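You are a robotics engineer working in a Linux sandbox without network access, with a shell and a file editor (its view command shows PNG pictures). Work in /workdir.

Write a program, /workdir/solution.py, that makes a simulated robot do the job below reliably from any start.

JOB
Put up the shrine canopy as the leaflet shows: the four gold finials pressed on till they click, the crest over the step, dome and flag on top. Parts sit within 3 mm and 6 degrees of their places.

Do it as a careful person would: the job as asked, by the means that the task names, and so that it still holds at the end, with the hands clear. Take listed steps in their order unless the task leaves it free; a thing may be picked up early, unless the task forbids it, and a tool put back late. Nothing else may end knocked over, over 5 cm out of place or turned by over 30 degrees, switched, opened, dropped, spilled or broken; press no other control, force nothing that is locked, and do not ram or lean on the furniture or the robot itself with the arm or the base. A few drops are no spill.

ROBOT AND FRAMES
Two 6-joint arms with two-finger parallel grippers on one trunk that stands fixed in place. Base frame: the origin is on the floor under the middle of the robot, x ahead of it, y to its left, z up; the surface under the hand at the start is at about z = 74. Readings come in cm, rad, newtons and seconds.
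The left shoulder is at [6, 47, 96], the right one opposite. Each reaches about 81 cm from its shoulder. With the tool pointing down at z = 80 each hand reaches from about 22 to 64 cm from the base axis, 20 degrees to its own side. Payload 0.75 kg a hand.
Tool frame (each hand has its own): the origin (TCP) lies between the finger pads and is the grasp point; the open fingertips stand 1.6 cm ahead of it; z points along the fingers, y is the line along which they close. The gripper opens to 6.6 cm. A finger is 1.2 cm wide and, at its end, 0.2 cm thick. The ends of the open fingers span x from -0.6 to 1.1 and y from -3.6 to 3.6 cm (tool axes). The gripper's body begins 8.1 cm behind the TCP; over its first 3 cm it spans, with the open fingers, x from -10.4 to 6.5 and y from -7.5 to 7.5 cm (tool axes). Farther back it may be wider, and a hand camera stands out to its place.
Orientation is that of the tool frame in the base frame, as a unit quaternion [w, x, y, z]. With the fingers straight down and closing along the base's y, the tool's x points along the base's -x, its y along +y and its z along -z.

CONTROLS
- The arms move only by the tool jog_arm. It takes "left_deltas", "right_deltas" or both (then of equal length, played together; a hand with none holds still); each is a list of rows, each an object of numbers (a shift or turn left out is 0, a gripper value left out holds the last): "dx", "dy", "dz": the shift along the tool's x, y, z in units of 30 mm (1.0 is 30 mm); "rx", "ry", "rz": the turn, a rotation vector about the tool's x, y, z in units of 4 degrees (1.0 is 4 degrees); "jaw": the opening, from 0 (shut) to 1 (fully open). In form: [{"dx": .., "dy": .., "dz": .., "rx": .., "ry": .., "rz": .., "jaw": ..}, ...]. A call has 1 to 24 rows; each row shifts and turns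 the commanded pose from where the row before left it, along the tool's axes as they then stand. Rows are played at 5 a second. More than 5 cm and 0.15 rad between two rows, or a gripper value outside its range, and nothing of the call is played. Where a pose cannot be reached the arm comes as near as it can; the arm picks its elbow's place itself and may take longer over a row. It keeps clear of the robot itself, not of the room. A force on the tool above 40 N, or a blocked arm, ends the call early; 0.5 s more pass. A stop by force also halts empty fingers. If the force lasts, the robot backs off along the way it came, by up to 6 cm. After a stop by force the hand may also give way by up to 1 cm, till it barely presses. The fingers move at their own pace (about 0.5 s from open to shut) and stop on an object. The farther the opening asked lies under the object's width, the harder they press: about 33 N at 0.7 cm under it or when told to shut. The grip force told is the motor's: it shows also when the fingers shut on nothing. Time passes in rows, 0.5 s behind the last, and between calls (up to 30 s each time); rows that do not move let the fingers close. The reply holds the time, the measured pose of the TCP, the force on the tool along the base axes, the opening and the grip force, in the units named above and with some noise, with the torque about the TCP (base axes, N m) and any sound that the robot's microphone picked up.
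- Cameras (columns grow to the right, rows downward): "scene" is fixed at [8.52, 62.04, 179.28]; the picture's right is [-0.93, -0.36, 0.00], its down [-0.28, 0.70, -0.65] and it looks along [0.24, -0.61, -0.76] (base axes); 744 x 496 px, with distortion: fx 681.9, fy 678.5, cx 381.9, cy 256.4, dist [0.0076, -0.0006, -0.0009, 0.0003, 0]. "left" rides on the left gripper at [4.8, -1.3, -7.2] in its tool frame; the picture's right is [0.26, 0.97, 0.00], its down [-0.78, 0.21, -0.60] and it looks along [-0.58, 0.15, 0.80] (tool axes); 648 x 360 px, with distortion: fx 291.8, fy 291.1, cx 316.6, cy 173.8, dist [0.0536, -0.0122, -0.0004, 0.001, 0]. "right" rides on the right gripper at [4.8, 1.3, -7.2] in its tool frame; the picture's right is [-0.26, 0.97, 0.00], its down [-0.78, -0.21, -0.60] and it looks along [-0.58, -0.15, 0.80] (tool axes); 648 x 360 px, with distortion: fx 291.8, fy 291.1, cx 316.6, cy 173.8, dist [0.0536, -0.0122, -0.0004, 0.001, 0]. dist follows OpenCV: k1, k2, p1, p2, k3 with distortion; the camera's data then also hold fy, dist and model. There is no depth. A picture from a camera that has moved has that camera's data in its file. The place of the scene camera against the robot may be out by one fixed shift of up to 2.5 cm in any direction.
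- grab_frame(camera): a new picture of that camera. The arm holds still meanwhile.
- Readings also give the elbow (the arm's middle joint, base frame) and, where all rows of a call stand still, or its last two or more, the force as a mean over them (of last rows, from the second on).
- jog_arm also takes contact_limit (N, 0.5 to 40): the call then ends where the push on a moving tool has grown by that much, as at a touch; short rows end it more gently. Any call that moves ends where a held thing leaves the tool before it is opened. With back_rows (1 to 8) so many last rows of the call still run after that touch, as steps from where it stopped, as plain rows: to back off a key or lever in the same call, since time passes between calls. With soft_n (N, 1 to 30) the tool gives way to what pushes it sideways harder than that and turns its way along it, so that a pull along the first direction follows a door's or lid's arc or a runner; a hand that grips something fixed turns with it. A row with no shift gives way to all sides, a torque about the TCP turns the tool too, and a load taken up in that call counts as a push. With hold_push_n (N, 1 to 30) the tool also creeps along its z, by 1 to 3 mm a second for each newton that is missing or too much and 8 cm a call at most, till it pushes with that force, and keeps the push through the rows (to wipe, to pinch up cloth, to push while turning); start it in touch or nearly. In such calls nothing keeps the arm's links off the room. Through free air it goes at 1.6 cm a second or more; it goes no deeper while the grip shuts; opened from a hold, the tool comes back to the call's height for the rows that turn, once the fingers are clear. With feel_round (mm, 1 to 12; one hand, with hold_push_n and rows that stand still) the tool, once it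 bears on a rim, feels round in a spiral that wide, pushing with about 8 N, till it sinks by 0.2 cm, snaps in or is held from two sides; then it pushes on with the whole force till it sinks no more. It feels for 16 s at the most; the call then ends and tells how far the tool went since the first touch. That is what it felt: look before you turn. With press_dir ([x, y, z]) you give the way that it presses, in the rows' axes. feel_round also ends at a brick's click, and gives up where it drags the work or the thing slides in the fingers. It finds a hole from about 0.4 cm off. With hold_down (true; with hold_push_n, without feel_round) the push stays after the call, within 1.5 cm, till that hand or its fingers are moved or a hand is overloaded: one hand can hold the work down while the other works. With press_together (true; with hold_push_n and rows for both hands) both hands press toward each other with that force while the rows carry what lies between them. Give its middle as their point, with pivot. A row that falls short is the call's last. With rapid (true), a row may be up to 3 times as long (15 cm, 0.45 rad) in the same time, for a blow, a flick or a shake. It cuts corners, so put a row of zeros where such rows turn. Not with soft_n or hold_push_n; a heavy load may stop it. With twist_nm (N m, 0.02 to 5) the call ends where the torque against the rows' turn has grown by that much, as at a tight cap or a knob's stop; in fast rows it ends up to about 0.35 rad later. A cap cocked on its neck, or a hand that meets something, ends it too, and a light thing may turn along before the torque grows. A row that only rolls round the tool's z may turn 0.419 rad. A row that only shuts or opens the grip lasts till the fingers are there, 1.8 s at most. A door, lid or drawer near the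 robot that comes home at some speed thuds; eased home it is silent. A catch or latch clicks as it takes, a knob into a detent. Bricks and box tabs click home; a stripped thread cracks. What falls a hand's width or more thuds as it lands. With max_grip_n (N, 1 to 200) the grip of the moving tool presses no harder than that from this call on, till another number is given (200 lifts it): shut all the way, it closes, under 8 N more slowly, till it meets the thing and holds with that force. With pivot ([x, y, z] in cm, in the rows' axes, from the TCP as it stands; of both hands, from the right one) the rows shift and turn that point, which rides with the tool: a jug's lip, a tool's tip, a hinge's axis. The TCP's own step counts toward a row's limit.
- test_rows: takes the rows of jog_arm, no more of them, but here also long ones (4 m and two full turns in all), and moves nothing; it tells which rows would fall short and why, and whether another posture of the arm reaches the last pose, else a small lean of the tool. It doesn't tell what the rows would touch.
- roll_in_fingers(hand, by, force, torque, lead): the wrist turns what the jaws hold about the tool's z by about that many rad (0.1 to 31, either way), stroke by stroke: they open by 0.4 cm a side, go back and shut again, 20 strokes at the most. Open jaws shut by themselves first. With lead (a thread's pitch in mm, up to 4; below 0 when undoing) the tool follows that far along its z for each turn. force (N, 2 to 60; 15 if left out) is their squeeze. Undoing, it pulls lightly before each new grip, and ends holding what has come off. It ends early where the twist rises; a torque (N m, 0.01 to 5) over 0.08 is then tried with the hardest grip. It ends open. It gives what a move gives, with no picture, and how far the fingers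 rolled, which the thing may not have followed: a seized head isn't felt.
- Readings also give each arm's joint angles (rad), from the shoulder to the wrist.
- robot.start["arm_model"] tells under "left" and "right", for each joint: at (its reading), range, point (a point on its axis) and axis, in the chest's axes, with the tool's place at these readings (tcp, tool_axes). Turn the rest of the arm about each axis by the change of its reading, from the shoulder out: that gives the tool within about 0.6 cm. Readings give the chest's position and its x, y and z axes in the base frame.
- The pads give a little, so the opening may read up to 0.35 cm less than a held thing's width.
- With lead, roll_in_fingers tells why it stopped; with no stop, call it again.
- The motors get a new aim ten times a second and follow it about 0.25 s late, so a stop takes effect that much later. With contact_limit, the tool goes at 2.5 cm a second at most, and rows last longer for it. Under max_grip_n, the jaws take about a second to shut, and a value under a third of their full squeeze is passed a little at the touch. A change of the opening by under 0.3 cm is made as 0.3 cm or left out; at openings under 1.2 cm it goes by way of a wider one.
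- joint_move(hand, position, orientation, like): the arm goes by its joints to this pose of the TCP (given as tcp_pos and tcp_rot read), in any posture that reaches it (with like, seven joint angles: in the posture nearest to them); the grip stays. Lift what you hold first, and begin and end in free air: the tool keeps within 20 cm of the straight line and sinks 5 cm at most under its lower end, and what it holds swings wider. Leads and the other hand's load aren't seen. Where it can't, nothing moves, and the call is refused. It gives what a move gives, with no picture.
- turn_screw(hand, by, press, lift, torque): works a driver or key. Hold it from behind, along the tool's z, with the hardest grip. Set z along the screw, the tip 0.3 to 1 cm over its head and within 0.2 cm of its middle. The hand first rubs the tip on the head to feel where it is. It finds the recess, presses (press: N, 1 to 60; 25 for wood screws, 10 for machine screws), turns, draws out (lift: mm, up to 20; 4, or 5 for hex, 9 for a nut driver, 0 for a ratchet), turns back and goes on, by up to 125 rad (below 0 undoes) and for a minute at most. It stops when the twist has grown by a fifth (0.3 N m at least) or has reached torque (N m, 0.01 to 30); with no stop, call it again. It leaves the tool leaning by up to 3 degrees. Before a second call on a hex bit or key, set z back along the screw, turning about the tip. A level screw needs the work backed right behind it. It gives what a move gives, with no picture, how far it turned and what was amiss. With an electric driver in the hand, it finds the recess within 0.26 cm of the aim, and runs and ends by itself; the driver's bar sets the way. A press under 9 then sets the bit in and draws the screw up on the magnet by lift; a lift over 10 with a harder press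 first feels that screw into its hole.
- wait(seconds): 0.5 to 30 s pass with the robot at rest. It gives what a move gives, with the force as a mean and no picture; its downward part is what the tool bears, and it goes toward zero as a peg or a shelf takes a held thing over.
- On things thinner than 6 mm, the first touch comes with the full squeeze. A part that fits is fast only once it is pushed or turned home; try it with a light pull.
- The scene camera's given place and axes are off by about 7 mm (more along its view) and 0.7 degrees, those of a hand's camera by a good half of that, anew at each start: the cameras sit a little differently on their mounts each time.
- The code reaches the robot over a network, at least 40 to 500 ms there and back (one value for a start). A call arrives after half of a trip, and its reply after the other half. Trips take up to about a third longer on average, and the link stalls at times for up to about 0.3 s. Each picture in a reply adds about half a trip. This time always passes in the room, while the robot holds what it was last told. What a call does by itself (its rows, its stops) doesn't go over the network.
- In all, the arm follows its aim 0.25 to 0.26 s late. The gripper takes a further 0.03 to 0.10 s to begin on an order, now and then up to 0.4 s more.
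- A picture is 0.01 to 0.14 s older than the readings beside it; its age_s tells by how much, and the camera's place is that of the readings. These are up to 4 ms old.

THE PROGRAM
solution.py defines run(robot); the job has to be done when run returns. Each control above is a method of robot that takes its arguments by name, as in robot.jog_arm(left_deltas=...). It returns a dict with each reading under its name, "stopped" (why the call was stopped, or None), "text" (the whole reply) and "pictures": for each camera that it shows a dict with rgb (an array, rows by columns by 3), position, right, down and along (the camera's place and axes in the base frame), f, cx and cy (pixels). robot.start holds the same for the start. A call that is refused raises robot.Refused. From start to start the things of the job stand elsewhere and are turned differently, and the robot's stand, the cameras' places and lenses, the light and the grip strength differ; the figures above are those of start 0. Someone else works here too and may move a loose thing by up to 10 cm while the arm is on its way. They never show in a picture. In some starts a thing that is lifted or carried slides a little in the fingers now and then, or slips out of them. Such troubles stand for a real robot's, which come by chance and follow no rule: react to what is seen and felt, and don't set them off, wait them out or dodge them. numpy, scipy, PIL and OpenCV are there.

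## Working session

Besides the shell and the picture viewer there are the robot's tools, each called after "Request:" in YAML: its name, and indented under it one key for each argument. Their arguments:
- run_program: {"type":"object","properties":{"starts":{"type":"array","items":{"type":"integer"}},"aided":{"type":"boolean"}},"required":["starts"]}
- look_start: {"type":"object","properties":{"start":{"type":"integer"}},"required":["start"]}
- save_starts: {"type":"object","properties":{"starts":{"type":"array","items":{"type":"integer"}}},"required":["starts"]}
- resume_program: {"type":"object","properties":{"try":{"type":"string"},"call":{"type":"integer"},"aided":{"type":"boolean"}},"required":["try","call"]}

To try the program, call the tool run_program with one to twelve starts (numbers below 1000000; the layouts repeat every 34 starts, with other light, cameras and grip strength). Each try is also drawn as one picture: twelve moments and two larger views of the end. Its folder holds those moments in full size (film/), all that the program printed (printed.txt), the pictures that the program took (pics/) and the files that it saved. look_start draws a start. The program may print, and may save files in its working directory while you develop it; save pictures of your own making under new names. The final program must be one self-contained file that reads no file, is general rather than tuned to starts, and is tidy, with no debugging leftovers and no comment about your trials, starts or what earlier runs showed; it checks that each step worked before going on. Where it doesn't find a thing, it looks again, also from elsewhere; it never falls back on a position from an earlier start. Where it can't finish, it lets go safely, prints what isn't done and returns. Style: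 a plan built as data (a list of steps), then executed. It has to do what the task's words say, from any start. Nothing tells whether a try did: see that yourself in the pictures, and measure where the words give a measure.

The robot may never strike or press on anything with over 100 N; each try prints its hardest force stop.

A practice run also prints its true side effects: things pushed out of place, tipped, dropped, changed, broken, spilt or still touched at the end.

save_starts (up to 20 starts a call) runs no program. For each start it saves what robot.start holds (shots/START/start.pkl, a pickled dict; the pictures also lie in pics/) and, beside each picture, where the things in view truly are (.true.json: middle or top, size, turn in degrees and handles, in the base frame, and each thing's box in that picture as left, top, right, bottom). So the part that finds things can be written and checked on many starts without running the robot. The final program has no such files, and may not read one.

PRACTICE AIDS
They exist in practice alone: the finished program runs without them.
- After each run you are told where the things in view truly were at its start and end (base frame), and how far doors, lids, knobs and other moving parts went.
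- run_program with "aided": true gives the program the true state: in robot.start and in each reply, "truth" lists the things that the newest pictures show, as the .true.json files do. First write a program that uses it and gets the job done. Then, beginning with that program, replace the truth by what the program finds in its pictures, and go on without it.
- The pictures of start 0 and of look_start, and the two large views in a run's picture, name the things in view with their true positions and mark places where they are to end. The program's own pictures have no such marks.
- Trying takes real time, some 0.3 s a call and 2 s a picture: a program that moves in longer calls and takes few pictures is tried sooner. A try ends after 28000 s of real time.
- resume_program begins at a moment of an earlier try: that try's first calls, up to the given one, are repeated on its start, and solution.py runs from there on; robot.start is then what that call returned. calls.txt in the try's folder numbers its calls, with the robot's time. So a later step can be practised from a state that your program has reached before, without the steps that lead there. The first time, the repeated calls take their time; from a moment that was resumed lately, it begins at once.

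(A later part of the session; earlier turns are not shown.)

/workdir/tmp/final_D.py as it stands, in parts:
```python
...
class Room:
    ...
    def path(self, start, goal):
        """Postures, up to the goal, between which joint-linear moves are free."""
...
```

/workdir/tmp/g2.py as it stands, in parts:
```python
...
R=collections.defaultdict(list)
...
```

Request:
run_program:
  starts: [220,221,222,223,224,225,226,227,228,229,230,231]

```text
start 220: the program ran to its end; ended at 1416 s after 986 calls; force stops 0; side effects: none; picture: runs/051_start220/film.png
truly, at the start (base frame, cm): canopy plinth middle [50.0, -3.2, 75.4], turned -88.0 degrees; pillar middle [51.8, 34.6, 82.4], turned -90.0 degrees; pillar middle [51.8, 29.0, 82.4], turned -90.0 degrees; pillar middle [51.8, 23.4, 82.4], turned -90.0 degrees; pillar middle [51.8, 17.8, 82.4], turned -90.0 degrees; back screen middle [58.8, 26.2, 80.7], turned -90.0 degrees; side railing middle [44.3, 32.2, 77.2], turned -90.0 degrees; side railing middle [44.3, 20.2, 77.2], turned -90.0 degrees; canopy roof middle [49.7, -31.5, 77.7], turned -80.0 degrees; dome middle [32.5, -5.9, 77.1], turned -28.0 degrees; saffron flag middle [31.6, -17.3, 74.4], turned -41.0 degrees; crest middle [36.5, -40.5, 77.6], turned -80.0 degrees; gold finial middle [37.3, 34.7, 77.7], turned -90.0 degrees; gold finial middle [37.3, 29.1, 77.7], turned -90.0 degrees; gold finial middle [37.3, 23.5, 77.7], turned -90.0 degrees; gold finial middle [37.3, 17.9, 77.7], turned -90.0 degrees
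truly, at the end (base frame, cm): canopy plinth middle [34.6, 0.0, 75.4], turned -91.0 degrees; pillar middle [41.6, 7.4, 83.2], turned -136.0 degrees; pillar middle [41.4, -7.5, 83.2], turned -151.0 degrees; pillar middle [29.6, -7.3, 83.2], turned -122.0 degrees; pillar middle [29.7, 7.4, 83.2], turned -121.0 degrees; back screen middle [41.4, -0.1, 81.5], turned -91.0 degrees; side railing middle [35.5, -7.4, 78.0], turned -1.0 degrees; side railing middle [35.6, 7.4, 78.0], turned 179.0 degrees; canopy roof middle [35.6, 0.0, 90.7], turned -90.0 degrees; dome middle [35.6, 0.0, 94.3], turned -55.0 degrees; saffron flag middle [35.6, -1.3, 99.4], turned -90.0 degrees; crest middle [28.8, 0.0, 91.6], turned -90.0 degrees; gold finial middle [41.4, -7.5, 91.7], turned -16.0 degrees; gold finial middle [41.6, 7.4, 91.7], turned -106.0 degrees; gold finial middle [29.7, 7.4, 91.7], turned -120.0 degrees; gold finial middle [29.6, -7.3, 91.7], turned -75.0 degrees
The shrine canopy is up.

start 221: the program ran to its end; ended at 1645 s after 998 calls; force stops 0; side effects: none; picture: runs/051_start221/film.png
truly, at the start (base frame, cm): canopy plinth middle [45.2, -19.7, 75.4], turned -102.0 degrees; pillar middle [47.7, 14.5, 82.4], turned -95.0 degrees; pillar middle [47.3, 8.9, 82.4], turned -95.0 degrees; pillar middle [46.8, 3.3, 82.4], turned -95.0 degrees; pillar middle [46.3, -2.3, 82.4], turned -95.0 degrees; back screen middle [54.0, 5.5, 80.7], turned -95.0 degrees; side railing middle [40.0, 12.7, 77.2], turned -95.0 degrees; side railing middle [39.1, 0.7, 77.2], turned -95.0 degrees; canopy roof middle [47.0, -51.5, 77.7], turned -90.0 degrees; dome middle [28.6, -17.0, 77.1], turned -17.0 degrees; saffron flag middle [31.1, -71.7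, 74.4], turned 155.0 degrees; crest middle [32.5, -58.1, 77.6], turned -90.0 degrees; gold finial middle [33.3, 15.7, 77.7], turned -95.0 degrees; gold finial middle [32.8, 10.1, 77.7], turned -95.0 degrees; gold finial middle [32.3, 4.5, 77.7], turned -95.0 degrees; gold finial middle [31.9, -1.1, 77.7], turned -95.0 degrees
truly, at the end (base frame, cm): canopy plinth middle [32.1, -16.8, 75.4], turned -91.0 degrees; pillar middle [27.2, -9.3, 83.2], turned -122.0 degrees; pillar middle [27.1, -24.1, 83.2], turned 123.0 degrees; pillar middle [39.0, -9.5, 83.2], turned -119.0 degrees; pillar middle [38.9, -24.3, 83.2], turned -76.0 degrees; back screen middle [38.9, -16.9, 81.5], turned -91.0 degrees; side railing middle [33.2, -9.4, 78.0], turned -1.0 degrees; side railing middle [32.9, -24.2, 78.0], turned 179.0 degrees; canopy roof middle [33.1, -16.8, 90.7], turned -90.0 degrees; dome middle [33.1, -16.9, 94.3], turned -24.0 degrees; saffron flag middle [33.1, -18.3, 99.4], turned -91.0 degrees; crest middle [26.3, -16.8, 91.6], turned -91.0 degrees; gold finial middle [27.2, -9.3, 91.7], turned -165.0 degrees; gold finial middle [39.0, -9.5, 91.7], turned -120.0 degrees; gold finial middle [38.9, -24.3, 91.7], turned -134.0 degrees; gold finial middle [27.1, -24.1, 91.7], turned -180.0 degrees
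The shrine canopy is up.

start 222: the program ran to its end; ended at 1265 s after 953 calls; force stops 0; side effects: none; picture: runs/051_start222/film.png
truly, at the start (base frame, cm): canopy plinth middle [43.3, 2.9, 75.4], turned -87.0 degrees; pillar middle [45.9, 40.9, 82.4], turned -87.0 degrees; pillar middle [46.3, 35.3, 82.4], turned -87.0 degrees; pillar middle [46.6, 29.7, 82.4], turned -87.0 degrees; pillar middle [46.9, 24.1, 82.4], turned -87.0 degrees; back screen middle [53.4, 32.9, 80.7], turned -87.0 degrees; side railing middle [38.6, 38.0, 77.2], turned -87.0 degrees; side railing middle [39.3, 26.1, 77.2], turned -87.0 degrees; canopy roof middle [50.1, -27.0, 77.7], turned -87.0 degrees; dome middle [33.7, -11.9, 77.1], turned -87.0 degrees; saffron flag middle [56.1, -9.7, 74.4], turned 81.0 degrees; crest middle [35.9, -34.3, 77.6], turned -87.0 degrees; gold finial middle [31.5, 40.0, 77.7], turned -87.0 degrees; gold finial middle [31.8, 34.4, 77.7], turned -87.0 degrees; gold finial middle [32.1, 28.9, 77.7], turned -87.0 degrees; gold finial middle [32.4, 23.3, 77.7], turned -87.0 degrees
truly, at the end (base frame, cm): canopy plinth middle [32.5, -0.1, 75.4], turned -90.0 degrees; pillar middle [27.4, -7.5, 83.2], turned -142.0 degrees; pillar middle [27.5, 7.3, 83.2], turned -135.0 degrees; pillar middle [39.3, -7.5, 83.2], turned -144.0 degrees; pillar middle [39.2, 7.4, 83.2], turned -120.0 degrees; back screen middle [39.2, 0.0, 81.5], turned -90.0 degrees; side railing middle [33.3, 7.3, 78.0], turned 0.0 degrees; side railing middle [33.4, -7.5, 78.0], turned -180.0 degrees; canopy roof middle [33.4, -0.1, 90.7], turned -90.0 degrees; dome middle [33.4, -0.1, 94.3], turned -53.0 degrees; saffron flag middle [33.4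, -1.5, 99.4], turned -91.0 degrees; crest middle [26.5, -0.1, 91.6], turned -90.0 degrees; gold finial middle [39.3, -7.5, 91.7], turned 62.0 degrees; gold finial middle [39.2, 7.4, 91.7], turned -104.0 degrees; gold finial middle [27.5, 7.3, 91.7], turned -119.0 degrees; gold finial middle [27.4, -7.5, 91.7], turned -179.0 degrees
The shrine canopy is up.

start 223: the program ran to its end; ended at 1337 s after 969 calls; force stops 0; side effects: none; picture: runs/051_start223/film.png
truly, at the start (base frame, cm): canopy plinth middle [44.4, -11.8, 75.4], turned -98.0 degrees; pillar middle [47.6, 24.7, 82.4], turned -93.0 degrees; pillar middle [47.2, 19.1, 82.4], turned -93.0 degrees; pillar middle [46.9, 13.5, 82.4], turned -93.0 degrees; pillar middle [46.6, 7.9, 82.4], turned -93.0 degrees; back screen middle [54.1, 15.9, 80.7], turned -93.0 degrees; side railing middle [39.9, 22.7, 77.2], turned -93.0 degrees; side railing middle [39.3, 10.7, 77.2], turned -93.0 degrees; canopy roof middle [44.6, -45.1, 77.7], turned -93.0 degrees; dome middle [28.8, -23.7, 77.1], turned 27.0 degrees; saffron flag middle [51.9, -28.2, 74.4], turned -98.0 degrees; crest middle [29.8, -50.9, 77.6], turned -93.0 degrees; gold finial middle [33.1, 25.5, 77.7], turned -93.0 degrees; gold finial middle [32.8, 19.9, 77.7], turned -93.0 degrees; gold finial middle [32.5, 14.3, 77.7], turned -93.0 degrees; gold finial middle [32.1, 8.7, 77.7], turned -93.0 degrees
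truly, at the end (base frame, cm): canopy plinth middle [32.0, -6.6, 75.4], turned -91.0 degrees; pillar middle [38.9, 0.6, 83.2], turned -122.0 degrees; pillar middle [26.9, -14.0, 83.2], turned -152.0 degrees; pillar middle [27.0, 0.9, 83.2], turned -120.0 degrees; pillar middle [38.7, -14.1, 83.2], turned 164.0 degrees; back screen middle [38.8, -6.8, 81.5], turned -91.0 degrees; side railing middle [33.0, 0.8, 78.0], turned -1.0 degrees; side railing middle [32.7, -14.1, 78.0], turned 179.0 degrees; canopy roof middle [32.9, -6.6, 90.7], turned -90.0 degrees; dome middle [32.8, -6.6, 94.3], turned 37.0 degrees; saffron flag middle [32.9, -7.9, 99.4], turned -90.0 degrees; crest middle [26.0, -6.6, 91.6], turned -90.0 degrees; gold finial middle [38.7, -14.1, 91.7], turned 59.0 degrees; gold finial middle [38.9, 0.6, 91.7], turned -60.0 degrees; gold finial middle [26.9, -14.0, 91.7], turned -1.0 degrees; gold finial middle [27.0, 0.9, 91.7], turned 59.0 degrees
The shrine canopy is up.

start 224: the program ran to its end; ended at 1353 s after 1007 calls; force stops 0; side effects: none; picture: runs/051_start224/film.png
truly, at the start (base frame, cm): canopy plinth middle [49.3, -10.4, 75.4], turned -76.0 degrees; pillar middle [56.9, 28.1, 82.4], turned -91.0 degrees; pillar middle [56.8, 22.5, 82.4], turned -91.0 degrees; pillar middle [56.8, 16.9, 82.4], turned -91.0 degrees; pillar middle [56.7, 11.3, 82.4], turned -91.0 degrees; back screen middle [63.8, 19.7, 80.7], turned -91.0 degrees; side railing middle [49.3, 25.8, 77.2], turned -91.0 degrees; side railing middle [49.2, 13.8, 77.2], turned -91.0 degrees; canopy roof middle [58.6, -39.1, 77.7], turned -89.0 degrees; dome middle [34.6, -29.5, 77.1], turned 48.0 degrees; saffron flag middle [65.2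, -16.5, 74.4], turned -165.0 degrees; crest middle [44.3, -46.0, 77.6], turned -89.0 degrees; gold finial middle [42.4, 28.3, 77.7], turned -91.0 degrees; gold finial middle [42.3, 22.7, 77.7], turned -91.0 degrees; gold finial middle [42.3, 17.1, 77.7], turned -91.0 degrees; gold finial middle [42.2, 11.5, 77.7], turned -91.0 degrees
truly, at the end (base frame, cm): canopy plinth middle [41.4, -3.6, 75.4], turned -90.0 degrees; pillar middle [48.2, 3.7, 83.2], turned -120.0 degrees; pillar middle [36.4, -11.0, 83.2], turned -122.0 degrees; pillar middle [36.4, 3.8, 83.2], turned -121.0 degrees; pillar middle [48.2, -11.0, 83.2], turned -145.0 degrees; back screen middle [48.2, -3.6, 81.5], turned -90.0 degrees; side railing middle [42.3, -11.0, 78.0], turned 180.0 degrees; side railing middle [42.2, 3.8, 78.0], turned 179.0 degrees; canopy roof middle [42.3, -3.6, 90.7], turned -90.0 degrees; dome middle [42.3, -3.6, 94.3], turned 103.0 degrees; saffron flag middle [42.3, -5.0, 99.4], turned -90.0 degrees; crest middle [35.5, -3.6, 91.6], turned -90.0 degrees; gold finial middle [48.2, -11.0, 91.7], turned 29.0 degrees; gold finial middle [36.3, -11.0, 91.7], turned -16.0 degrees; gold finial middle [48.2, 3.8, 91.7], turned -105.0 degrees; gold finial middle [36.4, 3.8, 91.7], turned 46.0 degrees
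The shrine canopy is up.

start 225: the program ran to its end; ended at 1349 s after 921 calls; force stops 0; side effects: none; picture: runs/051_start225/film.png
truly, at the start (base frame, cm): canopy plinth middle [46.2, -2.0, 75.4], turned -96.0 degrees; pillar middle [51.1, 34.6, 82.4], turned -90.0 degrees; pillar middle [51.1, 29.0, 82.4], turned -90.0 degrees; pillar middle [51.1, 23.4, 82.4], turned -90.0 degrees; pillar middle [51.1, 17.8, 82.4], turned -90.0 degrees; back screen middle [58.1, 26.2, 80.7], turned -90.0 degrees; side railing middle [43.6, 32.3, 77.2], turned -90.0 degrees; side railing middle [43.6, 20.3, 77.2], turned -90.0 degrees; canopy roof middle [50.6, -34.3, 77.7], turned -95.0 degrees; dome middle [41.3, -18.1, 77.1], turned -8.0 degrees; saffron flag middle [62.2, -11.9, 74.4], turned 25.0 degrees; crest middle [35.5, -39.6, 77.6], turned -95.0 degrees; gold finial middle [36.6, 34.7, 77.7], turned -90.0 degrees; gold finial middle [36.6, 29.1, 77.7], turned -90.0 degrees; gold finial middle [36.6, 23.5, 77.7], turned -90.0 degrees; gold finial middle [36.6, 17.9, 77.7], turned -90.0 degrees
truly, at the end (base frame, cm): canopy plinth middle [34.6, 0.4, 75.4], turned -91.0 degrees; pillar middle [41.6, 7.7, 83.2], turned -137.0 degrees; pillar middle [41.3, -7.1, 83.2], turned -140.0 degrees; pillar middle [29.5, -6.9, 83.2], turned -123.0 degrees; pillar middle [29.7, 7.9, 83.2], turned -123.0 degrees; back screen middle [41.4, 0.3, 81.5], turned -91.0 degrees; side railing middle [35.3, -6.9, 78.0], turned -1.0 degrees; side railing middle [35.6, 7.8, 78.0], turned 179.0 degrees; canopy roof middle [35.5, 0.4, 90.7], turned -91.0 degrees; dome middle [35.5, 0.3, 94.3], turned 14.0 degrees; saffron flag middle [35.5,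 -1.1, 99.4], turned -92.0 degrees; crest middle [28.7, 0.4, 91.6], turned -90.0 degrees; gold finial middle [41.3, -7.1, 91.7], turned -17.0 degrees; gold finial middle [41.6, 7.7, 91.7], turned -90.0 degrees; gold finial middle [29.7, 7.9, 91.7], turned -120.0 degrees; gold finial middle [29.5, -6.9, 91.7], turned -76.0 degrees
The shrine canopy is up.

start 226: the program ran to its end; ended at 1284 s after 1008 calls; force stops 0; side effects: none; picture: runs/051_start226/film.png
truly, at the start (base frame, cm): canopy plinth middle [51.3, -0.2, 75.4], turned -84.0 degrees; pillar middle [52.1, 40.7, 82.4], turned -86.0 degrees; pillar middle [52.5, 35.1, 82.4], turned -86.0 degrees; pillar middle [52.9, 29.5, 82.4], turned -86.0 degrees; pillar middle [53.3, 23.9, 82.4], turned -86.0 degrees; back screen middle [59.7, 32.8, 80.7], turned -86.0 degrees; side railing middle [44.8, 37.7, 77.2], turned -86.0 degrees; side railing middle [45.7, 25.8, 77.2], turned -86.0 degrees; canopy roof middle [52.9, -26.6, 77.7], turned -97.0 degrees; dome middle [43.8, -50.7, 77.1], turned -155.0 degrees; saffron flag middle [32.2, -26.9, 74.4], turned -49.0 degrees; crest middle [37.7, -31.3, 77.6], turned -97.0 degrees; gold finial middle [37.6, 39.6, 77.7], turned -86.0 degrees; gold finial middle [38.0, 34.0, 77.7], turned -86.0 degrees; gold finial middle [38.4, 28.4, 77.7], turned -86.0 degrees; gold finial middle [38.9, 22.8, 77.7], turned -86.0 degrees
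truly, at the end (base frame, cm): canopy plinth middle [36.7, 0.3, 75.4], turned -92.0 degrees; pillar middle [31.4, -6.9, 83.2], turned -141.0 degrees; pillar middle [31.9, 7.9, 83.2], turned -137.0 degrees; pillar middle [43.2, -7.3, 83.2], turned -152.0 degrees; pillar middle [43.7, 7.5, 83.2], turned -119.0 degrees; back screen middle [43.4, 0.1, 81.5], turned -92.0 degrees; side railing middle [37.8, 7.7, 78.0], turned -1.0 degrees; side railing middle [37.3, -7.1, 78.0], turned 178.0 degrees; canopy roof middle [37.6, 0.3, 90.7], turned -92.0 degrees; dome middle [37.5, 0.3, 94.3], turned -54.0 degrees; saffron flag middle [37.5, -1.1, 99.4], turned -91.0 degrees; crest middle [30.8, 0.5, 91.6], turned -92.0 degrees; gold finial middle [43.2, -7.3, 91.7], turned -17.0 degrees; gold finial middle [43.7, 7.5, 91.7], turned -137.0 degrees; gold finial middle [31.9, 7.9, 91.7], turned -114.0 degrees; gold finial middle [31.4, -7.0, 91.7], turned -166.0 degrees
flag: stopped in row 9 (right hand): the held thing left the tool; the commanded pose is now the measured one
The shrine canopy is up.

start 227: the program ran to its end; ended at 1604 s after 1132 calls; force stops 0; side effects: none; picture: runs/051_start227/film.png
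truly, at the start (base frame, cm): canopy plinth middle [50.0, -31.3, 75.4], turned -78.0 degrees; pillar middle [52.0, 9.1, 82.4], turned -88.0 degrees; pillar middle [52.2, 3.5, 82.4], turned -88.0 degrees; pillar middle [52.4, -2.1, 82.4], turned -88.0 degrees; pillar middle [52.6, -7.7, 82.4], turned -88.0 degrees; back screen middle [59.3, 0.9, 80.7], turned -88.0 degrees; side railing middle [44.6, 6.4, 77.2], turned -88.0 degrees; side railing middle [45.1, -5.6, 77.2], turned -88.0 degrees; canopy roof middle [51.4, -57.0, 77.7], turned -89.0 degrees; dome middle [33.0, -31.6, 77.1], turned 11.0 degrees; saffron flag middle [30.3, -40.7, 74.4], turned -165.0 degrees; crest middle [37.1, -63.9, 77.6], turned -89.0 degrees; gold finial middle [37.5, 8.5, 77.7], turned -88.0 degrees; gold finial middle [37.7, 2.9, 77.7], turned -88.0 degrees; gold finial middle [37.9, -2.7, 77.7], turned -88.0 degrees; gold finial middle [38.1, -8.3, 77.7], turned -88.0 degrees
truly, at the end (base frame, cm): canopy plinth middle [35.5, -23.7, 75.4], turned -91.0 degrees; pillar middle [30.6, -16.2, 83.2], turned 165.0 degrees; pillar middle [30.4, -31.0, 83.2], turned 134.0 degrees; pillar middle [42.3, -16.5, 83.2], turned -60.0 degrees; pillar middle [42.2, -31.2, 83.2], turned -62.0 degrees; back screen middle [42.3, -23.8, 81.5], turned -91.0 degrees; side railing middle [36.5, -16.4, 78.0], turned 179.0 degrees; side railing middle [36.3, -31.2, 78.0], turned 179.0 degrees; canopy roof middle [36.4, -23.8, 90.7], turned -91.0 degrees; dome middle [36.4, -23.8, 94.3], turned 20.0 degrees; saffron flag middle [36.4, -25.1, 99.4], turned -90.0 degrees; crest middle [29.6, -23.6, 91.6], turned -91.0 degrees; gold finial middle [30.6, -16.2, 91.7], turned -119.0 degrees; gold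 finial middle [30.4, -31.0, 91.7], turned -120.0 degrees; gold finial middle [42.2, -31.2, 91.7], turned -120.0 degrees; gold finial middle [42.3, -16.5, 91.7], turned 165.0 degrees
The shrine canopy is up.

start 228: the program ran to its end; ended at 1581 s after 1048 calls; force stops 0; side effects: none; picture: runs/051_start228/film.png
truly, at the start (base frame, cm): canopy plinth middle [51.0, -12.0, 75.4], turned -61.0 degrees; pillar middle [51.6, 24.4, 82.4], turned -92.0 degrees; pillar middle [51.4, 18.8, 82.4], turned -92.0 degrees; pillar middle [51.2, 13.2, 82.4], turned -92.0 degrees; pillar middle [50.9, 7.6, 82.4], turned -92.0 degrees; back screen middle [58.3, 15.7, 80.7], turned -92.0 degrees; side railing middle [44.1, 22.3, 77.2], turned -92.0 degrees; side railing middle [43.5, 10.3, 77.2], turned -92.0 degrees; canopy roof middle [53.3, -43.9, 77.7], turned -78.0 degrees; dome middle [33.0, -16.1, 77.1], turned 128.0 degrees; saffron flag middle [31.3, -52.3, 74.4], turned -69.0 degrees; crest middle [40.6, -53.5, 77.6], turned -78.0 degrees; gold finial middle [37.2, 25.0, 77.7], turned -92.0 degrees; gold finial middle [36.9, 19.4, 77.7], turned -92.0 degrees; gold finial middle [36.7, 13.8, 77.7], turned -92.0 degrees; gold finial middle [36.4, 8.2, 77.7], turned -92.0 degrees
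truly, at the end (base frame, cm): canopy plinth middle [35.8, -7.4, 75.4], turned -90.0 degrees; pillar middle [42.6, 0.0, 83.2], turned -107.0 degrees; pillar middle [30.8, 0.0, 83.2], turned -120.0 degrees; pillar middle [30.9, -14.8, 83.2], turned 149.0 degrees; pillar middle [42.6, -14.8, 83.2], turned 148.0 degrees; back screen middle [42.6, -7.4, 81.5], turned -90.0 degrees; side railing middle [36.8, -14.8, 78.0], turned 180.0 degrees; side railing middle [36.8, 0.0, 78.0], turned -180.0 degrees; canopy roof middle [36.7, -7.4, 90.7], turned -90.0 degrees; dome middle [36.8, -7.4, 94.3], turned 111.0 degrees; saffron flag middle [36.8, -8.9, 99.4], turned -88.0 degrees; crest middle [29.9, -7.4, 91.6], turned -89.0 degrees; gold finial middle [30.9, -14.8, 91.7], turned -119.0 degrees; gold finial middle [42.6, -0.1, 91.7], turned -60.0 degrees; gold finial middle [42.6, -14.8, 91.7], turned -47.0 degrees; gold finial middle [30.8, 0.0, 91.7], turned -90.0 degrees
The shrine canopy is up.

start 229: the program ran to its end; ended at 1345 s after 962 calls; force stops 0; side effects: none; picture: runs/051_start229/film.png
truly, at the start (base frame, cm): canopy plinth middle [50.4, -18.8, 75.4], turned -121.0 degrees; pillar middle [51.5, 18.3, 82.4], turned -91.0 degrees; pillar middle [51.4, 12.7, 82.4], turned -91.0 degrees; pillar middle [51.3, 7.1, 82.4], turned -91.0 degrees; pillar middle [51.3, 1.5, 82.4], turned -91.0 degrees; back screen middle [58.4, 9.8, 80.7], turned -91.0 degrees; side railing middle [43.9, 16.0, 77.2], turned -91.0 degrees; side railing middle [43.8, 4.0, 77.2], turned -91.0 degrees; canopy roof middle [52.7, -49.5, 77.7], turned -93.0 degrees; dome middle [32.8, -31.0, 77.1], turned -169.0 degrees; saffron flag middle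 [32.8, -42.8, 75.2], turned 25.0 degrees; crest middle [37.9, -55.4, 77.6], turned -93.0 degrees; gold finial middle [37.0, 18.5, 77.7], turned -91.0 degrees; gold finial middle [36.9, 12.9, 77.7], turned -91.0 degrees; gold finial middle [36.8, 7.3, 77.7], turned -91.0 degrees; gold finial middle [36.8, 1.7, 77.7], turned -91.0 degrees
truly, at the end (base frame, cm): canopy plinth middle [36.0, -13.7, 75.4], turned -91.0 degrees; pillar middle [42.9, -6.4, 83.2], turned -121.0 degrees; pillar middle [31.0, -6.3, 83.2], turned -120.0 degrees; pillar middle [30.9, -21.1, 83.2], turned 148.0 degrees; pillar middle [42.7, -21.2, 83.2], turned -77.0 degrees; back screen middle [42.7, -13.8, 81.5], turned -91.0 degrees; side railing middle [37.0, -6.3, 78.0], turned -1.0 degrees; side railing middle [36.8, -21.1, 78.0], turned 179.0 degrees; canopy roof middle [36.9, -13.7, 90.7], turned -91.0 degrees; dome middle [36.9, -13.7, 94.3], turned -71.0 degrees; saffron flag middle [36.9, -15.1, 99.4], turned -91.0 degrees; crest middle [30.2, -13.6, 91.6], turned -91.0 degrees; gold finial middle [31.0, -6.3, 91.7], turned -77.0 degrees; gold finial middle [30.9, -21.0, 91.7], turned -120.0 degrees; gold finial middle [42.7, -21.2, 91.7], turned -121.0 degrees; gold finial middle [42.9, -6.4, 91.7], turned -60.0 degrees
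The shrine canopy is up.

start 230: the program ran to its end; ended at 1479 s after 981 calls; force stops 0; side effects: none; picture: runs/051_start230/film.png
truly, at the start (base frame, cm): canopy plinth middle [48.0, -10.3, 75.4], turned -104.0 degrees; pillar middle [54.0, 27.0, 82.4], turned -104.0 degrees; pillar middle [52.7, 21.5, 82.4], turned -104.0 degrees; pillar middle [51.4, 16.1, 82.4], turned -104.0 degrees; pillar middle [50.1, 10.6, 82.4], turned -104.0 degrees; back screen middle [58.9, 17.2, 80.7], turned -104.0 degrees; side railing middle [46.2, 26.4, 77.2], turned -104.0 degrees; side railing middle [43.4, 14.7, 77.2], turned -104.0 degrees; canopy roof middle [53.9, -36.7, 77.7], turned -86.0 degrees; dome middle [29.3, -28.5, 77.1], turned 81.0 degrees; saffron flag middle [34.4, -43.8, 75.5], turned 5.0 degrees; crest middle [39.9, -44.2, 77.6], turned -86.0 degrees; gold finial middle [39.9, 30.4, 77.7], turned -104.0 degrees; gold finial middle [38.6, 24.9, 77.7], turned -104.0 degrees; gold finial middle [37.3, 19.5, 77.7], turned -104.0 degrees; gold finial middle [36.0, 14.0, 77.7], turned -104.0 degrees
truly, at the end (base frame, cm): canopy plinth middle [37.0, -3.7, 75.4], turned -91.0 degrees; pillar middle [43.9, 3.5, 83.2], turned -150.0 degrees; pillar middle [31.9, -11.0, 83.2], turned -135.0 degrees; pillar middle [32.1, 3.8, 83.2], turned -137.0 degrees; pillar middle [43.6, -11.3, 83.2], turned -179.0 degrees; back screen middle [43.7, -3.8, 81.5], turned -92.0 degrees; side railing middle [37.7, -11.1, 78.0], turned 178.0 degrees; side railing middle [38.1, 3.7, 78.0], turned 179.0 degrees; canopy roof middle [37.9, -3.7, 90.7], turned -91.0 degrees; dome middle [37.9, -3.8, 94.3], turned 155.0 degrees; saffron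 flag middle [37.9, -5.2, 99.4], turned -91.0 degrees; crest middle [31.0, -3.7, 91.6], turned -91.0 degrees; gold finial middle [43.6, -11.3, 91.7], turned 59.0 degrees; gold finial middle [31.9, -11.0, 91.7], turned -17.0 degrees; gold finial middle [32.1, 3.8, 91.7], turned -120.0 degrees; gold finial middle [44.0, 3.5, 91.7], turned -76.0 degrees
The shrine canopy is up.

start 231: the program ran to its end; ended at 1288 s after 980 calls; force stops 0; side effects: none; picture: runs/051_start231/film.png
truly, at the start (base frame, cm): canopy plinth middle [49.9, -25.6, 75.4], turned -91.0 degrees; pillar middle [52.6, 9.2, 82.4], turned -96.0 degrees; pillar middle [52.0, 3.7, 82.4], turned -96.0 degrees; pillar middle [51.4, -1.9, 82.4], turned -96.0 degrees; pillar middle [50.9, -7.5, 82.4], turned -96.0 degrees; back screen middle [58.7, 0.2, 80.7], turned -96.0 degrees; side railing middle [44.9, 7.6, 77.2], turned -96.0 degrees; side railing middle [43.6, -4.3, 77.2], turned -96.0 degrees; canopy roof middle [51.5, -54.4, 77.7], turned -69.0 degrees; dome middle [35.1, -29.2, 77.1], turned 110.0 degrees; saffron flag middle [32.9, -57.9, 78.1], turned 77.0 degrees; crest middle [40.3, -65.8, 77.6], turned -69.0 degrees; gold finial middle [38.2, 10.7, 77.7], turned -96.0 degrees; gold finial middle [37.6, 5.2, 77.7], turned -96.0 degrees; gold finial middle [37.0, -0.4, 77.7], turned -96.0 degrees; gold finial middle [36.4, -6.0, 77.7], turned -96.0 degrees
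truly, at the end (base frame, cm): canopy plinth middle [35.4, -21.8, 75.4], turned -91.0 degrees; pillar middle [30.6, -14.3, 83.2], turned -138.0 degrees; pillar middle [30.2, -29.2, 83.2], turned 135.0 degrees; pillar middle [42.4, -14.6, 83.2], turned -75.0 degrees; pillar middle [42.0, -29.5, 83.2], turned -77.0 degrees; back screen middle [42.2, -22.0, 81.5], turned -91.0 degrees; side railing middle [36.5, -14.5, 78.0], turned 178.0 degrees; side railing middle [36.2, -29.2, 78.0], turned 179.0 degrees; canopy roof middle [36.3, -21.9, 90.7], turned -91.0 degrees; dome middle [36.3, -21.8, 94.3], turned 114.0 degrees; saffron flag middle [36.2, -23.2, 99.4], turned -92.0 degrees; crest middle [29.5, -21.7, 91.6], turned -91.0 degrees; gold finial middle [30.6, -14.3, 91.7], turned -76.0 degrees; gold finial middle [42.4, -14.6, 91.7], turned -107.0 degrees; gold finial middle [42.0, -29.5, 91.7], turned -122.0 degrees; gold finial middle [30.2, -29.2, 91.7], turned -166.0 degrees
The shrine canopy is up.
```

```bash
cd /workdir && cat > tmp/measure.py <<'E'
"""end truth: plinth x y yaw | 4 pillars x y | screen x y yaw | 2 railings x y yaw | roof x y yaw | dome x y | flag x y yaw | crest x y yaw | 4 finials x y"""
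import sys,numpy as np
C=[(a*7.4,b*5.9) for a in(1,-1) for b in(1,-1)]
SPEC=[('pillar',C,0)]*4+[('screen',[(0,5.9)],360)]+[('railing',[(7.4,0),(-7.4,0)],180)]*2+[('roof',[(0,0)],360),('dome',[(0,0)],0),('flag',[(1.35,0)],360),('crest',[(0,-6.8)],360)]+[('finial',C,0)]*4
for line in sys.stdin:
    s,*v=map(float,line.split()); a=np.radians(v[2]); R=np.array([[np.cos(a),np.sin(a)],[-np.sin(a),np.cos(a)]]); p=np.array(v[:2]); yaw=v[2]; v=v[3:]; d=[];t=[]
    for n,seats,sym in SPEC:
        q=R@(np.array(v[:2])-p)-(0,0.9); v=v[2:]; d.append((round(10*np.linalg.norm(q-seats,axis=1).min(),1),n))
        if sym: t.append((abs((v[0]-yaw-90*(n=='railing')+sym/2)%sym-sym/2),n)); v=v[1:]
    assert not v; print(int(s),'worst mm',max(d),'worst deg',max(t))
E
python3 tmp/measure.py <<'E' | sed 's/np.float64//'
220 34.6 0 -91 41.6 7.4 41.4 -7.5 29.6 -7.3 29.7 7.4 41.4 -0.1 -91 35.5 -7.4 -1 35.6 7.4 179 35.6 0 -90 35.6 0 35.6 -1.3 -90 28.8 0 -90 41.4 -7.5 41.6 7.4 29.7 7.4 29.6 -7.3
221 32.1 -16.8 -91 27.2 -9.3 27.1 -24.1 39 -9.5 38.9 -24.3 38.9 -16.9 -91 33.2 -9.4 -1 32.9 -24.2 179 33.1 -16.8 -90 33.1 -16.9 33.1 -18.3 -91 26.3 -16.8 -91 27.2 -9.3 39 -9.5 38.9 -24.3 27.1 -24.1
222 32.5 -0.1 -90 27.4 -7.5 27.5 7.3 39.3 -7.5 39.2 7.4 39.2 0 -90 33.3 7.3 0 33.4 -7.5 -180 33.4 -0.1 -90 33.4 -0.1 33.4 -1.5 -91 26.5 -0.1 -90 39.3 -7.5 39.2 7.4 27.5 7.3 27.4 -7.5
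223 32 -6.6 -91 38.9 0.6 26.9 -14 27 0.9 38.7 -14.1 38.8 -6.8 -91 33 0.8 -1 32.7 -14.1 179 32.9 -6.6 -90 32.8 -6.6 32.9 -7.9 -90 26 -6.6 -90 38.7 -14.1 38.9 0.6 26.9 -14 27 0.9
224 41.4 -3.6 -90 48.2 3.7 36.4 -11 36.4 3.8 48.2 -11 48.2 -3.6 -90 42.3 -11 180 42.2 3.8 179 42.3 -3.6 -90 42.3 -3.6 42.3 -5 -90 35.5 -3.6 -90 48.2 -11 36.3 -11 48.2 3.8 36.4 3.8
225 34.6 0.4 -91 41.6 7.7 41.3 -7.1 29.5 -6.9 29.7 7.9 41.4 0.3 -91 35.3 -6.9 -1 35.6 7.8 179 35.5 0.4 -91 35.5 0.3 35.5 -1.1 -92 28.7 0.4 -90 41.3 -7.1 41.6 7.7 29.7 7.9 29.5 -6.9
226 36.7 0.3 -92 31.4 -6.9 31.9 7.9 43.2 -7.3 43.7 7.5 43.4 0.1 -92 37.8 7.7 -1 37.3 -7.1 178 37.6 0.3 -92 37.5 0.3 37.5 -1.1 -91 30.8 0.5 -92 43.2 -7.3 43.7 7.5 31.9 7.9 31.4 -7
227 35.5 -23.7 -91 30.6 -16.2 30.4 -31 42.3 -16.5 42.2 -31.2 42.3 -23.8 -91 36.5 -16.4 179 36.3 -31.2 179 36.4 -23.8 -91 36.4 -23.8 36.4 -25.1 -90 29.6 -23.6 -91 30.6 -16.2 30.4 -31 42.2 -31.2 42.3 -16.5
228 35.8 -7.4 -90 42.6 0 30.8 0 30.9 -14.8 42.6 -14.8 42.6 -7.4 -90 36.8 -14.8 180 36.8 0 -180 36.7 -7.4 -90 36.8 -7.4 36.8 -8.9 -88 29.9 -7.4 -89 30.9 -14.8 42.6 -0.1 42.6 -14.8 30.8 0
229 36 -13.7 -91 42.9 -6.4 31 -6.3 30.9 -21.1 42.7 -21.2 42.7 -13.8 -91 37 -6.3 -1 36.8 -21.1 179 36.9 -13.7 -91 36.9 -13.7 36.9 -15.1 -91 30.2 -13.6 -91 31 -6.3 30.9 -21 42.7 -21.2 42.9 -6.4
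230 37 -3.7 -91 43.9 3.5 31.9 -11 32.1 3.8 43.6 -11.3 43.7 -3.8 -92 37.7 -11.1 178 38.1 3.7 179 37.9 -3.7 -91 37.9 -3.8 37.9 -5.2 -91 31 -3.7 -91 43.6 -11.3 31.9 -11 32.1 3.8 44 3.5
231 35.4 -21.8 -91 30.6 -14.3 30.2 -29.2 42.4 -14.6 42 -29.5 42.2 -22 -91 36.5 -14.5 178 36.2 -29.2 179 36.3 -21.9 -91 36.3 -21.8 36.2 -23.2 -92 29.5 -21.7 -91 30.6 -14.3 42.4 -14.6 42 -29.5 30.2 -29.2
E
cat > tmp/ends.py <<'E'
import sys,cv2,glob,numpy as np,os
n=lambda p:int(os.path.basename(p).split('_')[0]); ims=[]
for d in sorted(glob.glob(f'runs/{sys.argv[1]}_start*')):
    p=sorted(glob.glob(d+'/pics/*left.png'),key=n)[-1]
    im=cv2.imread(p)[::-1,::-1][60:,180:480].copy(); cv2.putText(im,d.split('start')[1],(5,20),0,.7,(255,0,255),2); ims.append(im)
while len(ims)%4: ims.append(0*ims[0])
cv2.imwrite('tmp/m1.png',np.vstack([np.hstack(ims[i:i+4]) for i in range(0,len(ims),4)]))
E
python3 tmp/ends.py 051
```

```text
220 worst mm ((1.4), 'pillar') worst deg (1.0, 'roof')
221 worst mm ((1.8), 'flag') worst deg (1.0, 'roof')
222 worst mm ((1.4), 'screen') worst deg (1.0, 'flag')
223 worst mm ((1.4), 'crest') worst deg (1.0, 'roof')
224 worst mm ((1.0), 'railing') worst deg (1.0, 'railing')
225 worst mm ((1.4), 'flag') worst deg (1.0, 'flag')
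226 worst mm ((1.0), 'screen') worst deg (1.0, 'railing')
227 worst mm ((1.5), 'pillar') worst deg (1.0, 'flag')
228 worst mm ((1.8), 'flag') worst deg (2.0, 'flag')
229 worst mm ((1.6), 'pillar') worst deg (0.0, 'screen')
230 worst mm ((1.4), 'flag') worst deg (1.0, 'screen')
231 worst mm ((2.0), 'pillar') worst deg (1.0, 'railing')
```

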